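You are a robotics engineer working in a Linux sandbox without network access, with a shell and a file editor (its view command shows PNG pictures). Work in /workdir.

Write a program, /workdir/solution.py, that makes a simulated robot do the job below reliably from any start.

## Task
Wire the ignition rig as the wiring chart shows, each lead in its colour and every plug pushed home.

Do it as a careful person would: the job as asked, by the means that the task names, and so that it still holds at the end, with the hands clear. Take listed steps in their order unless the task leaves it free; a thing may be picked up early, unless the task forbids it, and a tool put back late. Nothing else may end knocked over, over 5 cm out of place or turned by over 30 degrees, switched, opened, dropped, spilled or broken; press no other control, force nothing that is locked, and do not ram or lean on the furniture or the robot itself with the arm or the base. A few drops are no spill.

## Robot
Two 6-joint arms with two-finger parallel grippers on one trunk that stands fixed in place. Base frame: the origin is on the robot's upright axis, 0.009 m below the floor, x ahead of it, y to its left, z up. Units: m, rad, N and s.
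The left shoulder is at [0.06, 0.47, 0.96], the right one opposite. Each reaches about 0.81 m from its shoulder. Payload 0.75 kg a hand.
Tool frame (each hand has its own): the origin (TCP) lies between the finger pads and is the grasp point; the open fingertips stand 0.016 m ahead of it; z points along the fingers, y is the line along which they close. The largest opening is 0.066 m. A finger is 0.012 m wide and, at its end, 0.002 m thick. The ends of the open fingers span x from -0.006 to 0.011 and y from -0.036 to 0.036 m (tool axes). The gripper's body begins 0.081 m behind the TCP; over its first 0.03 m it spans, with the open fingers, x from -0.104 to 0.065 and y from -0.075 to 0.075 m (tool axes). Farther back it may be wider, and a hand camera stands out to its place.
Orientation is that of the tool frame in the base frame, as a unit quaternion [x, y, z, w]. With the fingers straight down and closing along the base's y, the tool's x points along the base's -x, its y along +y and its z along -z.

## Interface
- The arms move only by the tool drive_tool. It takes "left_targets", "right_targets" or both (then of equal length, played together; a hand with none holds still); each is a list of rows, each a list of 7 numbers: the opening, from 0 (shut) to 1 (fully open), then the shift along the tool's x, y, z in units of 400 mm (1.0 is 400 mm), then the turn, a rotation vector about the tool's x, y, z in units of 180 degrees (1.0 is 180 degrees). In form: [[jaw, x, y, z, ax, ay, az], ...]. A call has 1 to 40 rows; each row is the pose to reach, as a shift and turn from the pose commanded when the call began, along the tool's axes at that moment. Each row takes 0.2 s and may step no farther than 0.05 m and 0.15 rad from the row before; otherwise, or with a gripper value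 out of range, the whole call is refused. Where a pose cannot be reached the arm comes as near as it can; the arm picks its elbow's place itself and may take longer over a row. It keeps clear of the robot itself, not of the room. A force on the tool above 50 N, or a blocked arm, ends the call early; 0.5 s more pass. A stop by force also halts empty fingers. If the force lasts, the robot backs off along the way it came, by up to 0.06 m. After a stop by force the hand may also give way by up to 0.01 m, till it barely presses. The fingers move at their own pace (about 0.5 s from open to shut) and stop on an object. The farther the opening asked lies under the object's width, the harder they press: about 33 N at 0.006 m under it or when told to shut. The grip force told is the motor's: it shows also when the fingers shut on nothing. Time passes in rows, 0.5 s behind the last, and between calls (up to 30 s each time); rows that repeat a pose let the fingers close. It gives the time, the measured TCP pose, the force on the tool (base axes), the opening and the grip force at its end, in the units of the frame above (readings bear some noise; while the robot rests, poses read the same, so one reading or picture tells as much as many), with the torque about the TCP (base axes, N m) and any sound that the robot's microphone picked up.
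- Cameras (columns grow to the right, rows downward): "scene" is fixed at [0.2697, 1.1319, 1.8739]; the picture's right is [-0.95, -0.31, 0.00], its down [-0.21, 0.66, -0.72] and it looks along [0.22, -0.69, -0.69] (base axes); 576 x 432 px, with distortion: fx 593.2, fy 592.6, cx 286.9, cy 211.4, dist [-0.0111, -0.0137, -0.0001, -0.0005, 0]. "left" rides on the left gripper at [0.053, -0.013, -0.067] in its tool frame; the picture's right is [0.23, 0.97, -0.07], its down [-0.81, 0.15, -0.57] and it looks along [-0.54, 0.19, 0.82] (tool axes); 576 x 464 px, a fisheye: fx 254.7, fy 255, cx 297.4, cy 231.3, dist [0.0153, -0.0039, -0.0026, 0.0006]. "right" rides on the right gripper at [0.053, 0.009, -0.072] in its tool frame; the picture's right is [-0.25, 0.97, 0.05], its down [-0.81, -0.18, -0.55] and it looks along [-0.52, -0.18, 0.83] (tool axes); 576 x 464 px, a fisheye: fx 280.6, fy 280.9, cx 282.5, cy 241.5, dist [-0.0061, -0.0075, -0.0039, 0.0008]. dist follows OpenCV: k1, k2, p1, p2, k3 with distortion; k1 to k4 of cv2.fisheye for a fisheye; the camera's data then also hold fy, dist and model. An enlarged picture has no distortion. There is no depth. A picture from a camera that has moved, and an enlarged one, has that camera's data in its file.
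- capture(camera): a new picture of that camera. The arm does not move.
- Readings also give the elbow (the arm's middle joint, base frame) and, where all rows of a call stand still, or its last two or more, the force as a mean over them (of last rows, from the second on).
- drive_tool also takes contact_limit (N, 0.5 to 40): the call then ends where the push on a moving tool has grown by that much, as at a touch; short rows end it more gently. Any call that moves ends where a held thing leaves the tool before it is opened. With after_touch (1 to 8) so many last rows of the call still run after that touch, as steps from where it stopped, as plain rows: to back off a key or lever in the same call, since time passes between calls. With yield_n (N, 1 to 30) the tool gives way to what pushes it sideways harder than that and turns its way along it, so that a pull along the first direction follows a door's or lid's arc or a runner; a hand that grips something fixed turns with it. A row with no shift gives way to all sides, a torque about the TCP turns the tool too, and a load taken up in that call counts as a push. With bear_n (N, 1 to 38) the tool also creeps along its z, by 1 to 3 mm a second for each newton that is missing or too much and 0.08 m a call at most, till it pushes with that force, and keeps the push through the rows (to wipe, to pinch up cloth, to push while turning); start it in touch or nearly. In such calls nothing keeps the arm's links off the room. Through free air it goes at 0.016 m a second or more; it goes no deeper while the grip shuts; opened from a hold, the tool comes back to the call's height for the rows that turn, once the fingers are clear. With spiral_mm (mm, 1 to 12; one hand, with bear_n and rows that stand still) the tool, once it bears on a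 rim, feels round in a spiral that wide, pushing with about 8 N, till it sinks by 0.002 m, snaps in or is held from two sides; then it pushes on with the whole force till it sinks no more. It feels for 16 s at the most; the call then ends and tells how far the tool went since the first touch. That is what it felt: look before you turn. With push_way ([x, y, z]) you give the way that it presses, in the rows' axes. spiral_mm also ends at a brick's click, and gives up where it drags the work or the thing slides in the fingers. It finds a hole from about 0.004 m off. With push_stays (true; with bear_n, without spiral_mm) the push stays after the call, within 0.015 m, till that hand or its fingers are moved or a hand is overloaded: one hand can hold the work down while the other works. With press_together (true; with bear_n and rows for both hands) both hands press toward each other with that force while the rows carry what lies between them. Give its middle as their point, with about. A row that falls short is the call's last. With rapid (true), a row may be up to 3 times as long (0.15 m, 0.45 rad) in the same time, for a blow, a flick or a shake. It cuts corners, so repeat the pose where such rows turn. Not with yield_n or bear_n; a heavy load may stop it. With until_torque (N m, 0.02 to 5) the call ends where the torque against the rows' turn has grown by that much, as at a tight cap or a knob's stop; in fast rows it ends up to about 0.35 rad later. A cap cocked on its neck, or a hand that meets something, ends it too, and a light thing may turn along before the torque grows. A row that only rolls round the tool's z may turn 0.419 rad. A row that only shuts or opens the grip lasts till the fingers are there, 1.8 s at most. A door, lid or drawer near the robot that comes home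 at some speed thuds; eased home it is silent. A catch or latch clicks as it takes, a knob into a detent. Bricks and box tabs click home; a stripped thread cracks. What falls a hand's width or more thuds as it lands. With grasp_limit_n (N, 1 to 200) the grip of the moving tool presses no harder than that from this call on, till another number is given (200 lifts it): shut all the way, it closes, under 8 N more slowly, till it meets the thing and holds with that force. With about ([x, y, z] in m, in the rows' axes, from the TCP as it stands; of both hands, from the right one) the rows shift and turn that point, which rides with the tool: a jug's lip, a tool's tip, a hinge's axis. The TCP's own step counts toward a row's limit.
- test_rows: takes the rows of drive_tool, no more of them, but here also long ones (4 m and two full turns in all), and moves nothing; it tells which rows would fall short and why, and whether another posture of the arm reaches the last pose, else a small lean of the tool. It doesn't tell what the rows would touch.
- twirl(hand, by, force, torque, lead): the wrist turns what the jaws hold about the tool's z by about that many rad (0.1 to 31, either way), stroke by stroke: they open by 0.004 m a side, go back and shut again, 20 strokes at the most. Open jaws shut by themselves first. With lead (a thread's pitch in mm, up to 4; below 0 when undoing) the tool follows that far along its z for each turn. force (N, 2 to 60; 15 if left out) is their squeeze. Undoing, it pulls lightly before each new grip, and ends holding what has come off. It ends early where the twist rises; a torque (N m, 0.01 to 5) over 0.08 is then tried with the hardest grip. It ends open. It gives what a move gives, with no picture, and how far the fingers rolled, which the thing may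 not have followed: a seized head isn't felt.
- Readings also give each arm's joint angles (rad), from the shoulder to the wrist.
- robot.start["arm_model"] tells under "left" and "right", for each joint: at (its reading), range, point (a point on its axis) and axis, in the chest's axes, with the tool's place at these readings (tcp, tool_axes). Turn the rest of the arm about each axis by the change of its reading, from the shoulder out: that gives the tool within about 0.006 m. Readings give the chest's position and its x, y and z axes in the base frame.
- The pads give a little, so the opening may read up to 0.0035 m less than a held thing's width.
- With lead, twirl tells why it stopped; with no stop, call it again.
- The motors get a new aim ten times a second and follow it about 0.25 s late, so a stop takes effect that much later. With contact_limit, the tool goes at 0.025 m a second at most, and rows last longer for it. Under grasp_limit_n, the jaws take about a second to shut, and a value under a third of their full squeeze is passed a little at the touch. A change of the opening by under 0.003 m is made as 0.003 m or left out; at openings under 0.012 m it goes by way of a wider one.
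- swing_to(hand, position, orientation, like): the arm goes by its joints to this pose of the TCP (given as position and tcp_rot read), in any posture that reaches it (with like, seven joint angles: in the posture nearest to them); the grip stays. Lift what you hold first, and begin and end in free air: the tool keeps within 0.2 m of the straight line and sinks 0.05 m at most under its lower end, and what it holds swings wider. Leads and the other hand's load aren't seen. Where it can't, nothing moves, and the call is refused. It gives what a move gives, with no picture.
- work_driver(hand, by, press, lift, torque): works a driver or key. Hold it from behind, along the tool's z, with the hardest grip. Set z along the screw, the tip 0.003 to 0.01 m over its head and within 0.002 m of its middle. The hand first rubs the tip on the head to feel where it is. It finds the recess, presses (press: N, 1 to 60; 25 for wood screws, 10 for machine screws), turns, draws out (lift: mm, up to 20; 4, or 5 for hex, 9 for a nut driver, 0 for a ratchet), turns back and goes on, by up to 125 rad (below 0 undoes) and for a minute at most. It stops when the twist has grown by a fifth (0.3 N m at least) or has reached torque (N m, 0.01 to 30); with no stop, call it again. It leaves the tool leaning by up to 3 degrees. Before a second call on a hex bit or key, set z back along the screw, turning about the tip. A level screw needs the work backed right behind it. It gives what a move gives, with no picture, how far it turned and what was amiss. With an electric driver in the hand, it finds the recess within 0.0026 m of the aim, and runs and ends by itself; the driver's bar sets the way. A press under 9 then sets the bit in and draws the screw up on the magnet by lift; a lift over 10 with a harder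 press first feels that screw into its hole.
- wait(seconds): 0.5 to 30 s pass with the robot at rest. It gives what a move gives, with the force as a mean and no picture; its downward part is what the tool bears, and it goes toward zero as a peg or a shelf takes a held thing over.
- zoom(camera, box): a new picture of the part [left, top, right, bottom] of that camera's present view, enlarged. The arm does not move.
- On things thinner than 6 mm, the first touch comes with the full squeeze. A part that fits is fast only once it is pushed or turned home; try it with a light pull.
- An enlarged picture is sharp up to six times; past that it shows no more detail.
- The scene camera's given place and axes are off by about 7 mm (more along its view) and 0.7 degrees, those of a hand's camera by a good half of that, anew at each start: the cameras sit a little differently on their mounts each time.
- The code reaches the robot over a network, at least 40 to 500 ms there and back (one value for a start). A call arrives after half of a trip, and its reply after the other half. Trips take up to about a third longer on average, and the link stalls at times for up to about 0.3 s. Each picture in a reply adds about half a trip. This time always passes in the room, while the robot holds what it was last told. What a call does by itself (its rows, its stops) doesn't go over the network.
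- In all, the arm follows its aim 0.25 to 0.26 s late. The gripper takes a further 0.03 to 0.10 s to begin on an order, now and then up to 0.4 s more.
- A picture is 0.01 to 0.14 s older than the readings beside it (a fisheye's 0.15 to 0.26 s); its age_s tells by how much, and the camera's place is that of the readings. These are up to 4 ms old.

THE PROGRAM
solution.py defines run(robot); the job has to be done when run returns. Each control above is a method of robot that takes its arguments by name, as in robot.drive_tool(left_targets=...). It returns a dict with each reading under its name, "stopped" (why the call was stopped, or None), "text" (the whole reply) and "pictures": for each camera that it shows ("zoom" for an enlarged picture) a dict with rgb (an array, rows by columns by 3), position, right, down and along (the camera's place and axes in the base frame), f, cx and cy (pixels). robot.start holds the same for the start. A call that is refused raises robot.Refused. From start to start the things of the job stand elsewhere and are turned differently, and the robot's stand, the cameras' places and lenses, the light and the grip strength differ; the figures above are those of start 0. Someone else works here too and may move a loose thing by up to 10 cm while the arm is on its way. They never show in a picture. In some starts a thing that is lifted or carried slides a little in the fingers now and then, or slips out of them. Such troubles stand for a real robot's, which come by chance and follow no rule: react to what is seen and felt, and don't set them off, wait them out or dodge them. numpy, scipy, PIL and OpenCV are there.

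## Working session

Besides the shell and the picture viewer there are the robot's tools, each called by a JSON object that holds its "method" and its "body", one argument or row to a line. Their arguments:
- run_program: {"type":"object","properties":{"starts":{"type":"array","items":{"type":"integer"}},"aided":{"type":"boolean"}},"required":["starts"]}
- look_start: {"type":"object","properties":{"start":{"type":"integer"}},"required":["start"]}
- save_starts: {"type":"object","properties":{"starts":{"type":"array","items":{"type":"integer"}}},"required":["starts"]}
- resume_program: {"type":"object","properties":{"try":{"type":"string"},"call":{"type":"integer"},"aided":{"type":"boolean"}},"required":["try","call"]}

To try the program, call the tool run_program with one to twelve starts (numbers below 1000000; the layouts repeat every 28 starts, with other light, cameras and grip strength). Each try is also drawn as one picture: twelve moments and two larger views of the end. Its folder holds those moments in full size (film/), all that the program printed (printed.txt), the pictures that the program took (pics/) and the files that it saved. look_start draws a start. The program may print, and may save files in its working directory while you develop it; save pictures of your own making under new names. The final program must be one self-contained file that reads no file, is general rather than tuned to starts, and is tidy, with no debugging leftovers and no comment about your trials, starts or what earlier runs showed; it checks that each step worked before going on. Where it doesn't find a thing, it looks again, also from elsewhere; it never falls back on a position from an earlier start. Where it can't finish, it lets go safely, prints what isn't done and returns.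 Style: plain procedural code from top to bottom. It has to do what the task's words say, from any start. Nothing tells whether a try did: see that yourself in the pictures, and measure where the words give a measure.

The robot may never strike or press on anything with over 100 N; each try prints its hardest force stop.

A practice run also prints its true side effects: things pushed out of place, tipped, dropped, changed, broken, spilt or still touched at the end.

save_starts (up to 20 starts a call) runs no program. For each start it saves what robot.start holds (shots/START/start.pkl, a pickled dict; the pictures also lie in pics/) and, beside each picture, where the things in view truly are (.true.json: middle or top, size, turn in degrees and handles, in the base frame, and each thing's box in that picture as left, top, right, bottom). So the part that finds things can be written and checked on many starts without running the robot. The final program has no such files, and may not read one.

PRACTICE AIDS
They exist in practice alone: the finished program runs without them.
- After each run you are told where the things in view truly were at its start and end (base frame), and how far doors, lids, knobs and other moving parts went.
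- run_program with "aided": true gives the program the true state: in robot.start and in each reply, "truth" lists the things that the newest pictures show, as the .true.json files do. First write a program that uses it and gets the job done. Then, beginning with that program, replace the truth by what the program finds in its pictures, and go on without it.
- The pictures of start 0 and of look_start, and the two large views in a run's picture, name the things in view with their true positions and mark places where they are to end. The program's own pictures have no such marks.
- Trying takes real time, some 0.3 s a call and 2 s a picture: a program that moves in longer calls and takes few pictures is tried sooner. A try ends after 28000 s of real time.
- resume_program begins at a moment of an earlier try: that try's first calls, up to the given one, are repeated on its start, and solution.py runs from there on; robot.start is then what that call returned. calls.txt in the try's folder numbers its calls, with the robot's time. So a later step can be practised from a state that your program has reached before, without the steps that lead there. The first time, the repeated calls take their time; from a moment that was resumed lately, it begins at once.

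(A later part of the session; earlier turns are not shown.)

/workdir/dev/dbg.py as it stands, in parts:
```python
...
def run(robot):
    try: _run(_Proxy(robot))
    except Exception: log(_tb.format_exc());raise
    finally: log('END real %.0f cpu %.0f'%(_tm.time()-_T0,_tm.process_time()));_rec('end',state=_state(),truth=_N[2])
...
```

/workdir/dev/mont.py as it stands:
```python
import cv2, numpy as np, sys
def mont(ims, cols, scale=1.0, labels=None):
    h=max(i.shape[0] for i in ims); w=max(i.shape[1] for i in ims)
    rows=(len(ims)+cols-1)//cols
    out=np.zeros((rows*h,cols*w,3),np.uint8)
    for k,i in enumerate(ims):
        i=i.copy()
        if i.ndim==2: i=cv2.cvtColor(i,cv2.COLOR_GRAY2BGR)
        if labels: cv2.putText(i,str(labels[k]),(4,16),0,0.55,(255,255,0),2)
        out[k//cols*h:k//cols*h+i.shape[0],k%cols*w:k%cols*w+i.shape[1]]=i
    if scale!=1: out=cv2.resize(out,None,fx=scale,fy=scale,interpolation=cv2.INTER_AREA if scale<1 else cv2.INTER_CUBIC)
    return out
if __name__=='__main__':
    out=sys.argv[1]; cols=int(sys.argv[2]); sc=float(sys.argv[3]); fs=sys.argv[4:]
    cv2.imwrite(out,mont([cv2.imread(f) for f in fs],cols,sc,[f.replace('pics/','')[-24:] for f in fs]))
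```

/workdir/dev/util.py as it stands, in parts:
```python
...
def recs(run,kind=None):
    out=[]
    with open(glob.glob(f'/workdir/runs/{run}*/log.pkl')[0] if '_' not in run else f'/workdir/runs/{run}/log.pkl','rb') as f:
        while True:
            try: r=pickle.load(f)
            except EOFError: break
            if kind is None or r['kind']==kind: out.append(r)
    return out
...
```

{"method": "resume_program", "body": {
  "try": "010_start18",
  "call": 40
}}

```text
start 18: the program crashed; ended at 189 s after 43 calls; force stops 1, the hardest at 50 N; side effects: ig lead1 a is still touched; ig lead1 b is still touched; ig lead1 is still touched; picture: runs/013_start18/film.png
truly, at the start (base frame, m): red plug lead middle [0.541, 0.46, 0.749]; short black plug middle [0.516, 0.36, 0.753], turned 158.0 degrees; long black plug middle [0.555, 0.342, 0.756], turned 50.0 degrees; red plug lead middle [0.36, 0.4, 0.749]; short black plug middle [0.421, 0.31, 0.753], turned 80.0 degrees; long black plug middle [0.462, 0.345, 0.756], turned 171.0 degrees; red plug lead middle [0.457, -0.375, 0.749]; short black plug middle [0.454, -0.262, 0.753], turned 107.0 degrees; long black plug middle [0.518, -0.278, 0.756], turned 146.0 degrees; red plug lead middle [0.652, -0.311, 0.749]; short black plug middle [0.58, -0.23, 0.753], turned 90.0 degrees; long black plug middle [0.623, -0.199, 0.756], turned 168.0 degrees; blue coil lead middle [0.324, 0.037, 0.749]; short black plug middle [0.249, 0.154, 0.753], turned 50.0 degrees; short black plug middle [0.344, -0.105, 0.753], turned 169.0 degrees; yellow wire middle [0.229, 0.378, 0.748]
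truly, at the end (base frame, m): red plug lead middle [0.33, 0.035, 1.184]; short black plug middle [0.323, 0.081, 1.195], turned 16.0 degrees; long black plug middle [0.297, 0.034, 1.07], turned 156.0 degrees; red plug lead middle [0.359, 0.4, 0.749]; short black plug middle [0.421, 0.31, 0.753], turned 69.0 degrees; long black plug middle [0.462, 0.345, 0.756], turned 121.0 degrees; red plug lead middle [0.457, -0.375, 0.749]; short black plug middle [0.454, -0.262, 0.753], turned 107.0 degrees; long black plug middle [0.518, -0.278, 0.756], turned 146.0 degrees; red plug lead middle [0.652, -0.311, 0.749]; short black plug middle [0.58, -0.23, 0.753], turned 90.0 degrees; long black plug middle [0.623, -0.199, 0.756], turned 168.0 degrees; blue coil lead middle [0.324, 0.037, 0.749]; short black plug middle [0.249, 0.154, 0.753], turned 50.0 degrees; short black plug middle [0.344, -0.105, 0.753], turned 169.0 degrees; yellow wire middle [0.229, 0.378, 0.748]
Traceback (most recent call last):
  File "solution.py", line 1445, in run
    try: _run(_Proxy(robot))
         ~~~~^^^^^^^^^^^^^^^
  File "solution.py", line 1406, in run
    wire('red',(('left','cylinder 1'),('right','far left tower')))
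    ~~~~^^^^^^^^^^^^^^^^^^^^^^^^^^^^^^^^^^^^^^^^^^^^^^^^^^^^^^^^^^
  File "solution.py", line 1460, in _w
    r=f(*a,**k)
  File "solution.py", line 1391, in wire
    let_hang(hand)
    ~~~~~~~~^^^^^^
  File "solution.py", line 1460, in _w
    r=f(*a,**k)
  File "solution.py", line 1242, in let_hang
    travel({hand: low, holder: high}, 0.7)
    ~~~~~~^^^^^^^^^^^^^^^^^^^^^^^^^^^^^^^^
  File "solution.py", line 960, in travel
    move(stop, pace)
    ~~~~^^^^^^^^^^^^
  File "solution.py", line 290, in move
    send({hand: led(hand, way_between(hand, starts[hand], goal, share)) for hand, goal in goals.items()})
    ~~~~^^^^^^^^^^^^^^^^^^^^^^^^^^^^^^^^^^^^^^^^^^^^^^^^^^^^^^^^^^^^^^^^^^^^^^^^^^^^^^^^^^^^^^^^^^^^^^^^^
  File "solution.py", line 1442, in send
    r=_send(commands,**o);_rec('send',arms={h:{k:np.copy(arms[h][k]) for k in('q','command','going','trim','force','opening')} for h in commands});return r
  File "solution.py", line 262, in send
    raise Trouble("the arm was stopped: %s" % reply["stopped"])
<run_path>.Trouble: the arm was stopped: stopped in row 34 (right hand): the force on the tool passed its limit at 50 N (the readings are from after the stop); the commanded pose is now the measured one
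```

```bash
cd /workdir && cut -c1-200 runs/013*/log.txt | tr -s ' '
```

```text
[40 102s] MARK wire red
[40 102s] MARK find_lead red
[43 106s] seen [('red', 'short', 1.0), ('red', 'long', 0.98), ('red', 'long', 0.93), ('red', 'short', 0.89)]
[44 109s] MARK pick_up left
[53 119s] hold left fit 0.72 37.1 0.4 30.2 phi 60.6 open 20.8
[54 121s] MARK hold_up left
[57 134s] MARK take_hanging right short red
[61 145s] hold left fit 0.64 37.1 0.4 30.3 phi 60.4 open 20.8
[65 150s] rest [ 0.2117 -0.0091 0.9184] [-0.49 -0.14 -0.86]
[70 160s] rest [ 0.2116 -0.0102 0.9162] [-0.49 -0.15 -0.86]
[75 166s] rest [ 0.2114 -0.0097 0.9161] [-0.49 -0.15 -0.86]
[78 169s] hold right fit 0.57 26.9 -0.2 26.8 phi 46.6 open 16.5
[78 169s] MARK let_hang left
[81 187s] TEXT ['stops so far: 1, the hardest at 50 N', 'stopped in row 34 (right hand): the force on the tool passed its limit at 50 N (the readings are from after the stop); the commanded pose is no
[82 188s] TEXT ['stops so far: 1, the hardest at 50 N']
[83 189s] TEXT ['stops so far: 1, the hardest at 50 N']
[83 189s] Traceback (most recent call last):
 File "solution.py", line 1445, in run
 try: _run(_Proxy(robot))
 ~~~~^^^^^^^^^^^^^^^
 File "solution.py", line 1406, in run
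 wire('red',(('left','cylinder 1'),('right','far left tower')))
 ~~~~^^^^^^^^^^^^^^^^^^^^^^^^^^^^^^^^^^^^^^^^^^^^^^^^^^^^^^^^^^
 File "solution.py", line 1460, in _w
 r=f(*a,**k)
 File "solution.py", line 1391, in wire
 let_hang(hand)
 ~~~~~~~~^^^^^^
 File "solution.py", line 1460, in _w
 r=f(*a,**k)
 File "solution.py", line 1242, in let_hang
 travel({hand: low, holder: high}, 0.7)
 ~~~~~~^^^^^^^^^^^^^^^^^^^^^^^^^^^^^^^^
 File "solution.py", line 960, in travel
 move(stop, pace)
 ~~~~^^^^^^^^^^^^
 File "solution.py", line 290, in move
 send({hand: led(hand, way_between(hand, starts[hand], goal, share)) for hand, goal in goals.items()})
 ~~~~^^^^^^^^^^^^^^^^^^^^^^^^^^^^^^^^^^^^^^^^^^^^^^^^^^^^^^^^^^^^^^^^^^^^^^^^^^^^^^^^^^^^^^^^^^^^^^^^^
 File "solution.py", line 1442, in send
 r=_send(commands,**o);_rec('send',arms={h:{k:np.copy(arms[h][k]) for k in('q','command','going','trim','force','opening')} for h in commands});return r
 File "solution.py", line 262, in send
 raise Trouble("the arm was stopped: %s" % reply["stopped"])
<run_path>.Trouble: the arm was stopped: stopped in row 34 (right hand): the force on the tool passed its limit at 50 N (the readings are from after the stop); the commanded pose is now the measured o

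[83 189s] END real 148 cpu 8
```

```bash
cd /workdir && wc -l src/*; sed -i 's/except Exception: log(_tb.format_exc());raise/except Exception: log("\\n".join(l for l in _tb.format_exc().split("\\n") if not l.startswith("    ") and ", in _w" not in l))/' dev/dbg.py; python3 dev/mont.py v/a.png 3 1 $(ls runs/013*/film/* | tail -6); python3 - <<'EOF'
import sys;sys.path.insert(0,'dev')
from util import *
for r in recs('013','call')[-6:]:
    print(r['n'],[(k,v) for k,v in r['reply'].items() if 'angles' in k or 'wrist' in k or 'torque' in k])
EOF
```

```text
  112 src/10_head.py
  200 src/20_arm.py
  102 src/30_pictures.py
  194 src/40_rig.py
  210 src/50_plugs.py
  170 src/55_room.py
   63 src/60_setup.py
  197 src/70_handling.py
  109 src/80_plugging.py
   45 src/90_main.py
 1402 total
77 [('left_wrist_force', [-4.3, 8.4, -4.9]), ('left_torque', [0.05, 0.04, -0.1]), ('left_joint angles', [0.904, 0.18, 0.0, 1.29, 1.326, 0.826, 1.801]), ('right_wrist_force', [0.4, 2.6, 3.0]), ('right_torque', [-0.07, 0.01, -0.03]), ('right_joint angles', [1.234, 0.267, 0.0, 1.655, -0.023, 0.787, 0.583])]
79 [('left_wrist_force', [5.9, -8.0, 3.6]), ('left_torque', [-0.07, 0.05, -0.02]), ('left_joint angles', [1.012, 0.052, 0.0, 1.351, 0.457, 0.909, 1.644]), ('right_wrist_force', [-6.8, -9.0, -2.5]), ('right_torque', [0.08, -0.11, 0.09]), ('right_joint angles', [0.988, 0.276, 0.0, 1.457, 0.223, 0.953, 0.654])]
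80 [('left_wrist_force', [3.8, -8.8, 3.0]), ('left_torque', [-0.09, 0.12, -0.01]), ('left_joint angles', [1.278, -0.014, 0.0, 1.546, -0.405, 0.995, 1.489]), ('right_wrist_force', [-9.1, -7.3, -4.5]), ('right_torque', [-0.11, -0.1, 0.06]), ('right_joint angles', [0.764, 0.368, 0.0, 1.18, 0.469, 1.115, 0.721])]
81 [('left_wrist_force', [0.0, 2.4, 1.0]), ('left_torque', [-0.09, -0.1, -0.11]), ('left_joint angles', [1.36, 0.061, 0.0, 1.709, -0.993, 0.901, 1.435]), ('right_wrist_force', [1.1, 0.4, -1.5]), ('right_torque', [0.09, -0.04, -0.02]), ('right_joint angles', [0.929, 0.318, 0.0, 1.199, 1.073, 0.791, 1.943])]
82 [('left_wrist_force', [-0.3, 2.8, -1.1]), ('left_torque', [-0.12, -0.09, -0.02]), ('left_joint angles', [1.36, 0.061, 0.0, 1.707, -0.993, 0.902, 1.435]), ('right_wrist_force', [3.0, 2.6, 0.0]), ('right_torque', [-0.01, -0.11, 0.03]), ('right_joint angles', [0.929, 0.318, 0.0, 1.199, 1.075, 0.791, 1.939])]
83 [('left_wrist_force', [0.3, 0.5, 0.4]), ('left_torque', [-0.09, -0.03, -0.09]), ('left_joint angles', [1.36, 0.061, 0.0, 1.707, -0.997, 0.904, 1.435]), ('right_wrist_force', [1.4, -0.4, -1.4]), ('right_torque', [0.09, 0.02, 0.0]), ('right_joint angles', [0.929, 0.318, 0.0, 1.199, 1.072, 0.791, 1.941])]
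```

View /workdir/v/a.png

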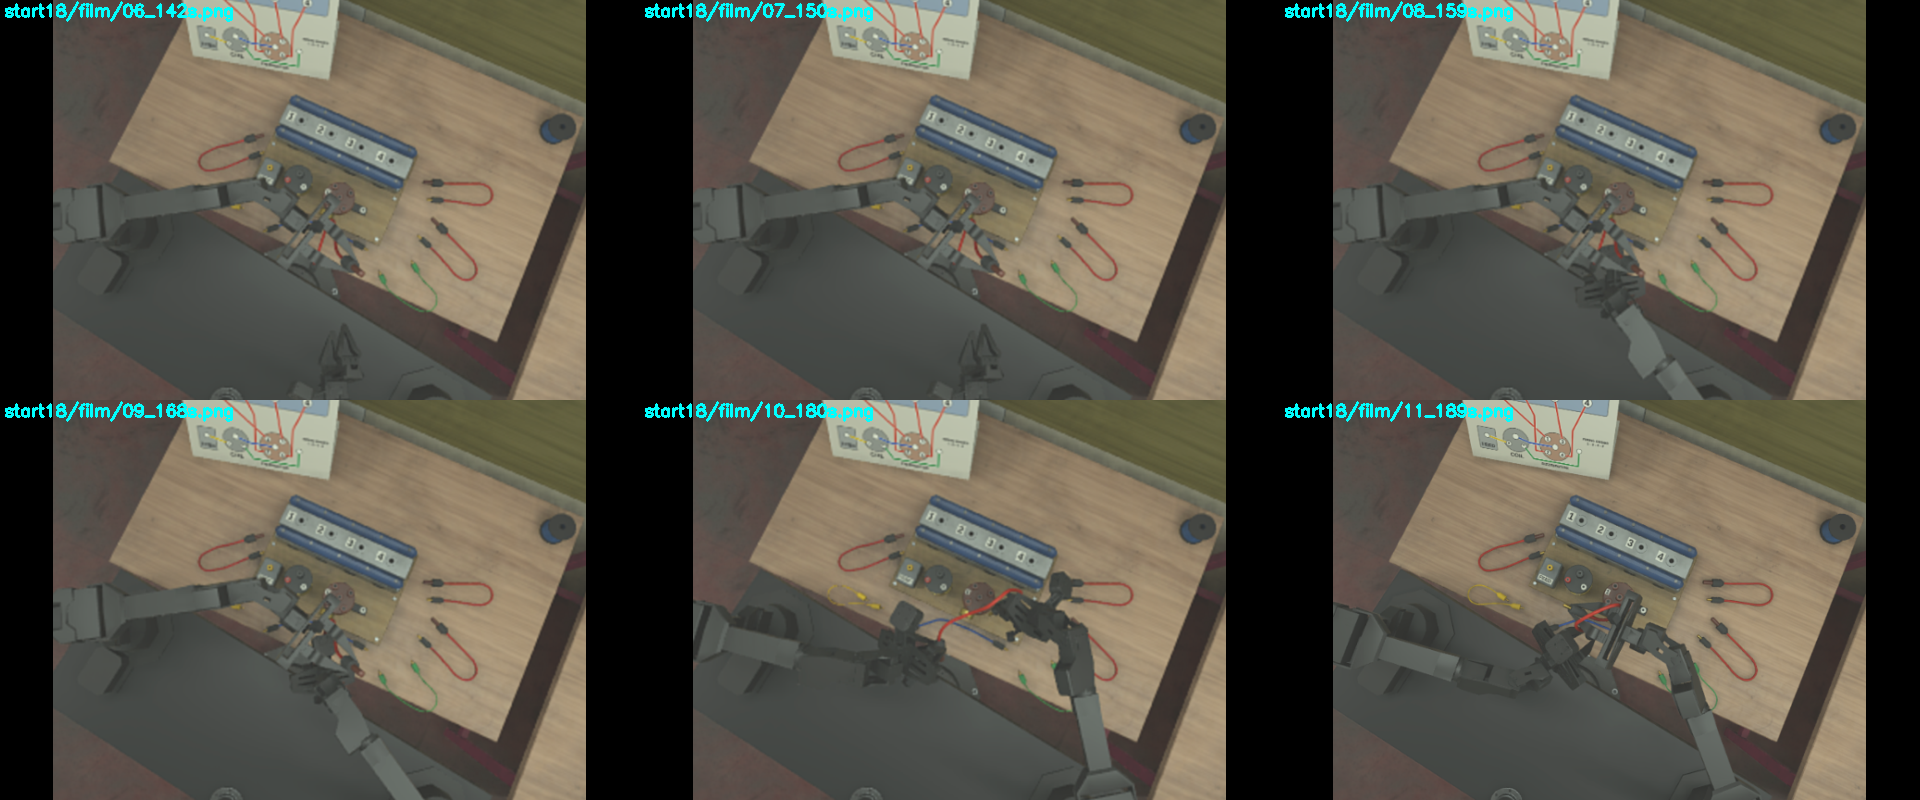

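```bash
cd /workdir && wc -l src/* && cat src/10_head* src/20_arm*
```

```text
  112 src/10_head.py
  200 src/20_arm.py
  102 src/30_pictures.py
  194 src/40_rig.py
  210 src/50_plugs.py
  170 src/55_room.py
   63 src/60_setup.py
  197 src/70_handling.py
  109 src/80_plugging.py
   45 src/90_main.py
 1402 total
"""Wire the ignition rig as its chart shows.

The rig is found with the hand cameras and serves as the target on which both arms are calibrated.
Each lead is lifted by one plug, the other hand takes the plug that hangs down, and both plugs are
then steered into their sockets by sight and pushed home.
"""
import cv2
import numpy as np
from scipy.spatial.transform import Rotation

HANDS = ("left", "right")
OTHER = {"left": "right", "right": "left"}
SIDE = {"left": 1.0, "right": -1.0}
UP = np.array([0.0, 0.0, 1.0])

job = {}   # what is known of the rig and of the work done so far
arms = {}  # for each hand: its joints, its last command, its calibration and what it holds


class Trouble(Exception):
    """A step did not work."""


# ---------------------------------------------------------------- geometry

def unit(v):
    v = np.asarray(v, float)
    return v / np.maximum(np.linalg.norm(v, axis=-1, keepdims=True), 1e-12)


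def length(v):
    return np.linalg.norm(v, axis=-1)


def angle_between(a, b):
    return np.arccos(np.clip(np.sum(unit(a) * unit(b), axis=-1), -1, 1))


def about(axis, angle):
    """Rotation matrices about x, y or z (0, 1 or 2)."""
    angle = np.asarray(angle, float)
    i, j = (axis + 1) % 3, (axis + 2) % 3
    R = np.zeros(angle.shape + (3, 3))
    R[..., axis, axis] = 1
    R[..., i, i] = R[..., j, j] = np.cos(angle)
    R[..., j, i] = np.sin(angle)
    R[..., i, j] = -np.sin(angle)
    return R


def rotation(vector):
    return Rotation.from_rotvec(vector).as_matrix()


def turn_of(R):
    return Rotation.from_matrix(R).as_rotvec()


def turn_onto(a, b):
    """The least rotation that takes direction a to direction b."""
    return rotation(unit(np.cross(a, b)) * angle_between(a, b))


def axes(z, x):
    """Rotation matrices with this z axis and the x axis as near to x as it can be."""
    z = unit(z)
    y = unit(np.cross(z, x))
    return np.stack(np.broadcast_arrays(np.cross(y, z), y, z), axis=-1)


def pose(R, p):
    T = np.zeros(np.broadcast_shapes(np.shape(R)[:-2], np.shape(p)[:-1]) + (4, 4))
    T[..., :3, :3] = R
    T[..., :3, 3] = p
    T[..., 3, 3] = 1
    return T


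def shifted(T, by):
    return pose(T[..., :3, :3], T[..., :3, 3] + by)


def nudged(T, d):
    """The pose T moved by the shift d[:3] and the turn d[3:] in its own axes."""
    return T @ pose(rotation(d[..., 3:]), d[..., :3])


def gap(A, B):
    """The nudge that takes pose A to pose B."""
    D = np.linalg.inv(A) @ B
    turn = turn_of(D[..., :3, :3].reshape(-1, 3, 3)).reshape(D.shape[:-2] + (3,))
    return np.concatenate([D[..., :3, 3], turn], axis=-1)


def placed(T, points):
    """Points given in the frame or frames T."""
    points = np.asarray(points, float)
    if points.ndim == 1:
        return T[..., :3, :3] @ points + T[..., :3, 3]
    return points @ np.swapaxes(T[..., :3, :3], -1, -2) + T[..., None, :3, 3]


def heading(angle):
    return about(2, angle)[..., 0]


def slopes(function, x, step):
    """A function's value and its derivatives by each part of x."""
    value = function(x)
    return value, np.stack([(function(x + d) - value) / step for d in np.eye(len(x)) * step], axis=-1)


# ---------------------------------------------------------------- the arms' kinematics

UPPER_ARM, FOREARM, HAND_LENGTH, ARM_BEND = 0.30584, 0.3, 0.19975, 0.19596
JOINTS = [0, 1, 3, 4, 5, 6]  # the readings' third joint is fixed


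def chain(hand, q):
    """Elbow, wrist and tool pose at the joint angles q."""
    q = np.asarray(q, float)
    spin = -SIDE[hand]
    waist = about(2, spin * q[..., 0])
    elbow = arms[hand]["shoulder"] + (waist @ about(1, q[..., 1] + ARM_BEND))[..., 2] * UPPER_ARM
    fore = waist @ about(1, q[..., 1] + q[..., 2])
    wrist = elbow + fore[..., 2] * FOREARM
    R = fore @ about(2, spin * q[..., 3]) @ about(1, q[..., 4]) @ about(2, spin * q[..., 5])
    return elbow, wrist, pose(R, wrist + R[..., 2] * HAND_LENGTH)


def lean_of(hand, errors):
    """How the whole arm leans about its shoulder."""
    R = rotation([errors[6], errors[7], 0])
    return pose(R, arms[hand]["shoulder"] - R @ arms[hand]["shoulder"])


def tool_pose(hand, q=None, errors=None):
    """Where the tool truly is at the joint readings q."""
    q = arms[hand]["q"] if q is None else q
    errors = arms[hand]["errors"] if errors is None else errors
    return lean_of(hand, errors) @ chain(hand, q + errors[:6])[2]


def mount_of(hand, errors=None):
    """The camera's true pose in the tool frame."""
    errors = arms[hand]["errors"] if errors is None else errors
    return nudged(arms[hand]["mount"], errors[8:])


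def reach_for(hand, target, end):
    """The first three true joint angles that bring a point of the forearm's frame to the target."""
    target = target - arms[hand]["shoulder"]
    out = np.sqrt(np.maximum(target[..., 0] ** 2 + target[..., 1] ** 2 - end[..., 1] ** 2, 1e-4))
    waist = np.arctan2(target[..., 1], target[..., 0]) - np.arctan2(end[..., 1], out)
    link = np.hypot(end[..., 0], end[..., 2])
    far = np.minimum(np.hypot(out, target[..., 2]), UPPER_ARM + link - 0.002)
    slope = np.arctan2(out, target[..., 2])
    upper = slope - np.arccos(np.clip((UPPER_ARM ** 2 + far ** 2 - link ** 2) / (2 * UPPER_ARM * far), -1, 1))
    fore = slope + np.arccos(np.clip((link ** 2 + far ** 2 - UPPER_ARM ** 2) / (2 * link * far), -1, 1))
    fore = fore - np.arctan2(end[..., 0], end[..., 2])
    return np.stack([-SIDE[hand] * waist, upper - ARM_BEND, fore - upper + ARM_BEND], axis=-1)


def joints_for(hand, T):
    """The joint readings at which the tool truly has the pose T."""
    errors = arms[hand]["errors"]
    spin = -SIDE[hand]
    T = np.linalg.inv(lean_of(hand, errors)) @ T
    q = reach_for(hand, T[..., :3, 3] - HAND_LENGTH * T[..., :3, 2], UP * FOREARM)
    M = np.swapaxes(about(2, spin * q[..., 0]) @ about(1, q[..., 1] + q[..., 2]), -1, -2) @ T[..., :3, :3]
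    wrist = np.stack([spin * np.arctan2(M[..., 1, 2], M[..., 0, 2]), np.arccos(np.clip(M[..., 2, 2], -1, 1)),
                      spin * np.arctan2(M[..., 2, 1], -M[..., 2, 0])], axis=-1)
    return np.concatenate([q, wrist], axis=-1) - errors[:6]


def ease_of(hand, q):
    """How far (rad) a posture is from the joints' limits, a stretched arm and a straight wrist."""
    low, high = arms[hand]["range"].T
    ease = np.minimum(q - low, high - q).min(axis=-1) - 0.08
    return np.minimum(ease, np.minimum(q[..., 4] - 0.25, q[..., 2] - 0.5))


def way_between(hand, q0, q1, share):
    """Postures at these shares of the way: the TCP goes straight while the wrist's joints turn evenly."""
    errors = arms[hand]["errors"]
    share = np.asarray(share)[:, None]
    q = q0 + (q1 - q0) * share + errors[:6]
    start, end = chain(hand, np.array([q0, q1]) + errors[:6])[2][:, :3, 3]
    tcp = UP * FOREARM + (about(2, -SIDE[hand] * q[:, 3]) @ about(1, q[:, 4]))[..., 2] * HAND_LENGTH
    q[:, :3] = reach_for(hand, start + (end - start) * share, tcp)
    return np.clip(q - errors[:6], *(arms[hand]["range"] + [0.05, -0.05]).T)


def joint_effects(hand, q):
    """The tool's shift and turn in base axes for each joint's turn (6 by 6)."""
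    T = tool_pose(hand, q)
    local = gap(T, tool_pose(hand, q + np.eye(6) * 1e-5)).T / 1e-5
    return np.vstack([T[:3, :3] @ local[:3], T[:3, :3] @ local[3:]])


def sag_and_friction(hand, q):
    """How far (rad) each command has to lead its joint against the arm's weight and against friction."""
    elbow, wrist, T = chain(hand, q)
    out = heading(-SIDE[hand] * q[0])
    palm = wrist + T[:3, :3] @ [-0.012, 0, 0.09]
    fore = 0.38 * elbow + 0.62 * wrist
    on_elbow = (7.2 * (fore - elbow) + 7.8 * (palm - elbow)) @ out
    on_shoulder = on_elbow + 20.5 * (elbow - arms[hand]["shoulder"]) @ out
    on_roll = SIDE[hand] * 7.8 * unit(wrist - elbow) @ np.cross(palm - wrist, UP)
    sag = np.array([0, -2.7 * on_shoulder, -3.0 * on_elbow, -13 * on_roll, 0, 0])
    friction = np.array([4, 1.55 * abs(on_shoulder), 2.3 * abs(on_elbow), 3.5, 1.5, 4.5])
    return sag / 1000, friction / 1000


# ---------------------------------------------------------------- moving

JAW_SPAN = 0.066


def read_pose(reply, hand):
    return pose(Rotation.from_quat(reply[hand + "_tcp_rot"]).as_matrix(), reply[hand + "_position"])


def take_readings(reply):
    """Keep a reply's readings; the joint angles are sharpened with the tool's pose."""
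    weights = 1 / np.array([0.00012] * 3 + [0.0015] * 3)
    for hand in HANDS:
        q = np.array(reply[hand + "_joint angles"])[JOINTS]
        T = chain(hand, q)[2]
        J = gap(T, chain(hand, q + np.eye(6) * 1e-5)[2]).T / 1e-5 * weights[:, None]
        q += np.linalg.solve(J.T @ J + np.eye(6) / 0.0007 ** 2, J.T @ (gap(T, read_pose(reply, hand)) * weights))
        arms[hand].update(q=q, opening=reply[hand + "_opening"], force=np.array(reply[hand + "_wrist_force"]))
    return reply


def wait(seconds):
    return take_readings(job["robot"].wait(seconds=seconds))


def swing(hand, q):
    """Send the arm to a posture by an absolute order, so that its command is known from here on."""
    T = chain(hand, q)[2]
    take_readings(job["robot"].swing_to(
        hand=hand, position=T[:3, 3].tolist(), orientation=Rotation.from_matrix(T[:3, :3]).as_quat().tolist(),
        like=np.insert(q, 2, 0).tolist()))
    arms[hand].update(command=q, going=np.zeros(6))


def send(commands, **options):
    """Play lists of joint commands, for one hand or both, as rows."""
    rows = {}
    for hand, postures in commands.items():
        arm = arms[hand]
        steps = gap(chain(hand, arm["command"])[2], chain(hand, postures)[2]) / ([0.4] * 3 + [np.pi] * 3)
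        rows[hand + "_targets"] = [[min(arm["jaw"] / JAW_SPAN, 1.0), *step] for step in steps.tolist()]
    reply = take_readings(job["robot"].drive_tool(**rows, **options))
    for hand, postures in commands.items():
        arms[hand]["command"] = np.array(postures[-1])
    if reply["stopped"]:
        for hand in commands:
            swing(hand, arms[hand]["q"] + sag_and_friction(hand, arms[hand]["q"])[0])
        raise Trouble("the arm was stopped: %s" % reply["stopped"])
    return reply


def led(hand, way):
    """The commands under which the soft joints follow a way."""
    arm = arms[hand]
    commands = []
    for before, q in zip([arm["q"], *way], way):
        arm["going"] = np.clip(arm["going"] + (q - before) / 0.0008, -1, 1)
        sag, friction = sag_and_friction(hand, q)
        commands.append(q + sag + arm["trim"][0] + (friction + arm["trim"][1]) * arm["going"])
    return commands


def move(goals, pace=1.0):
    """Take one hand or both to these postures, starting and ending gently."""
    starts = {hand: arms[hand]["q"] for hand in goals}
    count = 1
    for hand, goal in goals.items():
        T = chain(hand, way_between(hand, starts[hand], goal, np.linspace(0, 1, 21)))[2]
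        steps = gap(T[:-1], T[1:]) * 20
        need = max(length(steps[:, :3]).max() / 0.022, length(steps[:, 3:]).max() / 0.075) / pace
        count = max(count, int(np.ceil(max(need, 2 * np.sqrt(need)))))
    legs = int(np.ceil(count / 40))
    t = np.linspace(0, 1, int(np.ceil(count / legs)) + 1)[1:]
    for leg in range(legs):
        share = (leg + t * t * (3 - 2 * t)) / legs
        send({hand: led(hand, way_between(hand, starts[hand], goal, share)) for hand, goal in goals.items()})
    for hand, goal in goals.items():
        arm = arms[hand]
        short = np.clip(goal - arm["q"], -0.006, 0.006)
        arm["trim"] = np.clip(arm["trim"] * 0.97 + [0.25 * short, 0.2 * short * arm["going"]], -0.007, 0.007)


def move_to(hand, T, within=None, pace=1.0):
    """Take the tool to a pose; with a tolerance, correct until the readings are that near."""
    q = joints_for(hand, T)
    if ease_of(hand, q) < -0.06:
        raise Trouble("a pose is out of the %s arm's reach" % hand)
    for _ in range(5):
        move({hand: q}, pace)
        if within is None or length(tool_pose(hand)[:3, 3] - T[:3, 3]) < within:
            break


def set_jaw(hand, opening, **options):
    arms[hand]["jaw"] = opening
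    send({hand: [arms[hand]["command"]] * 2}, **options)
```

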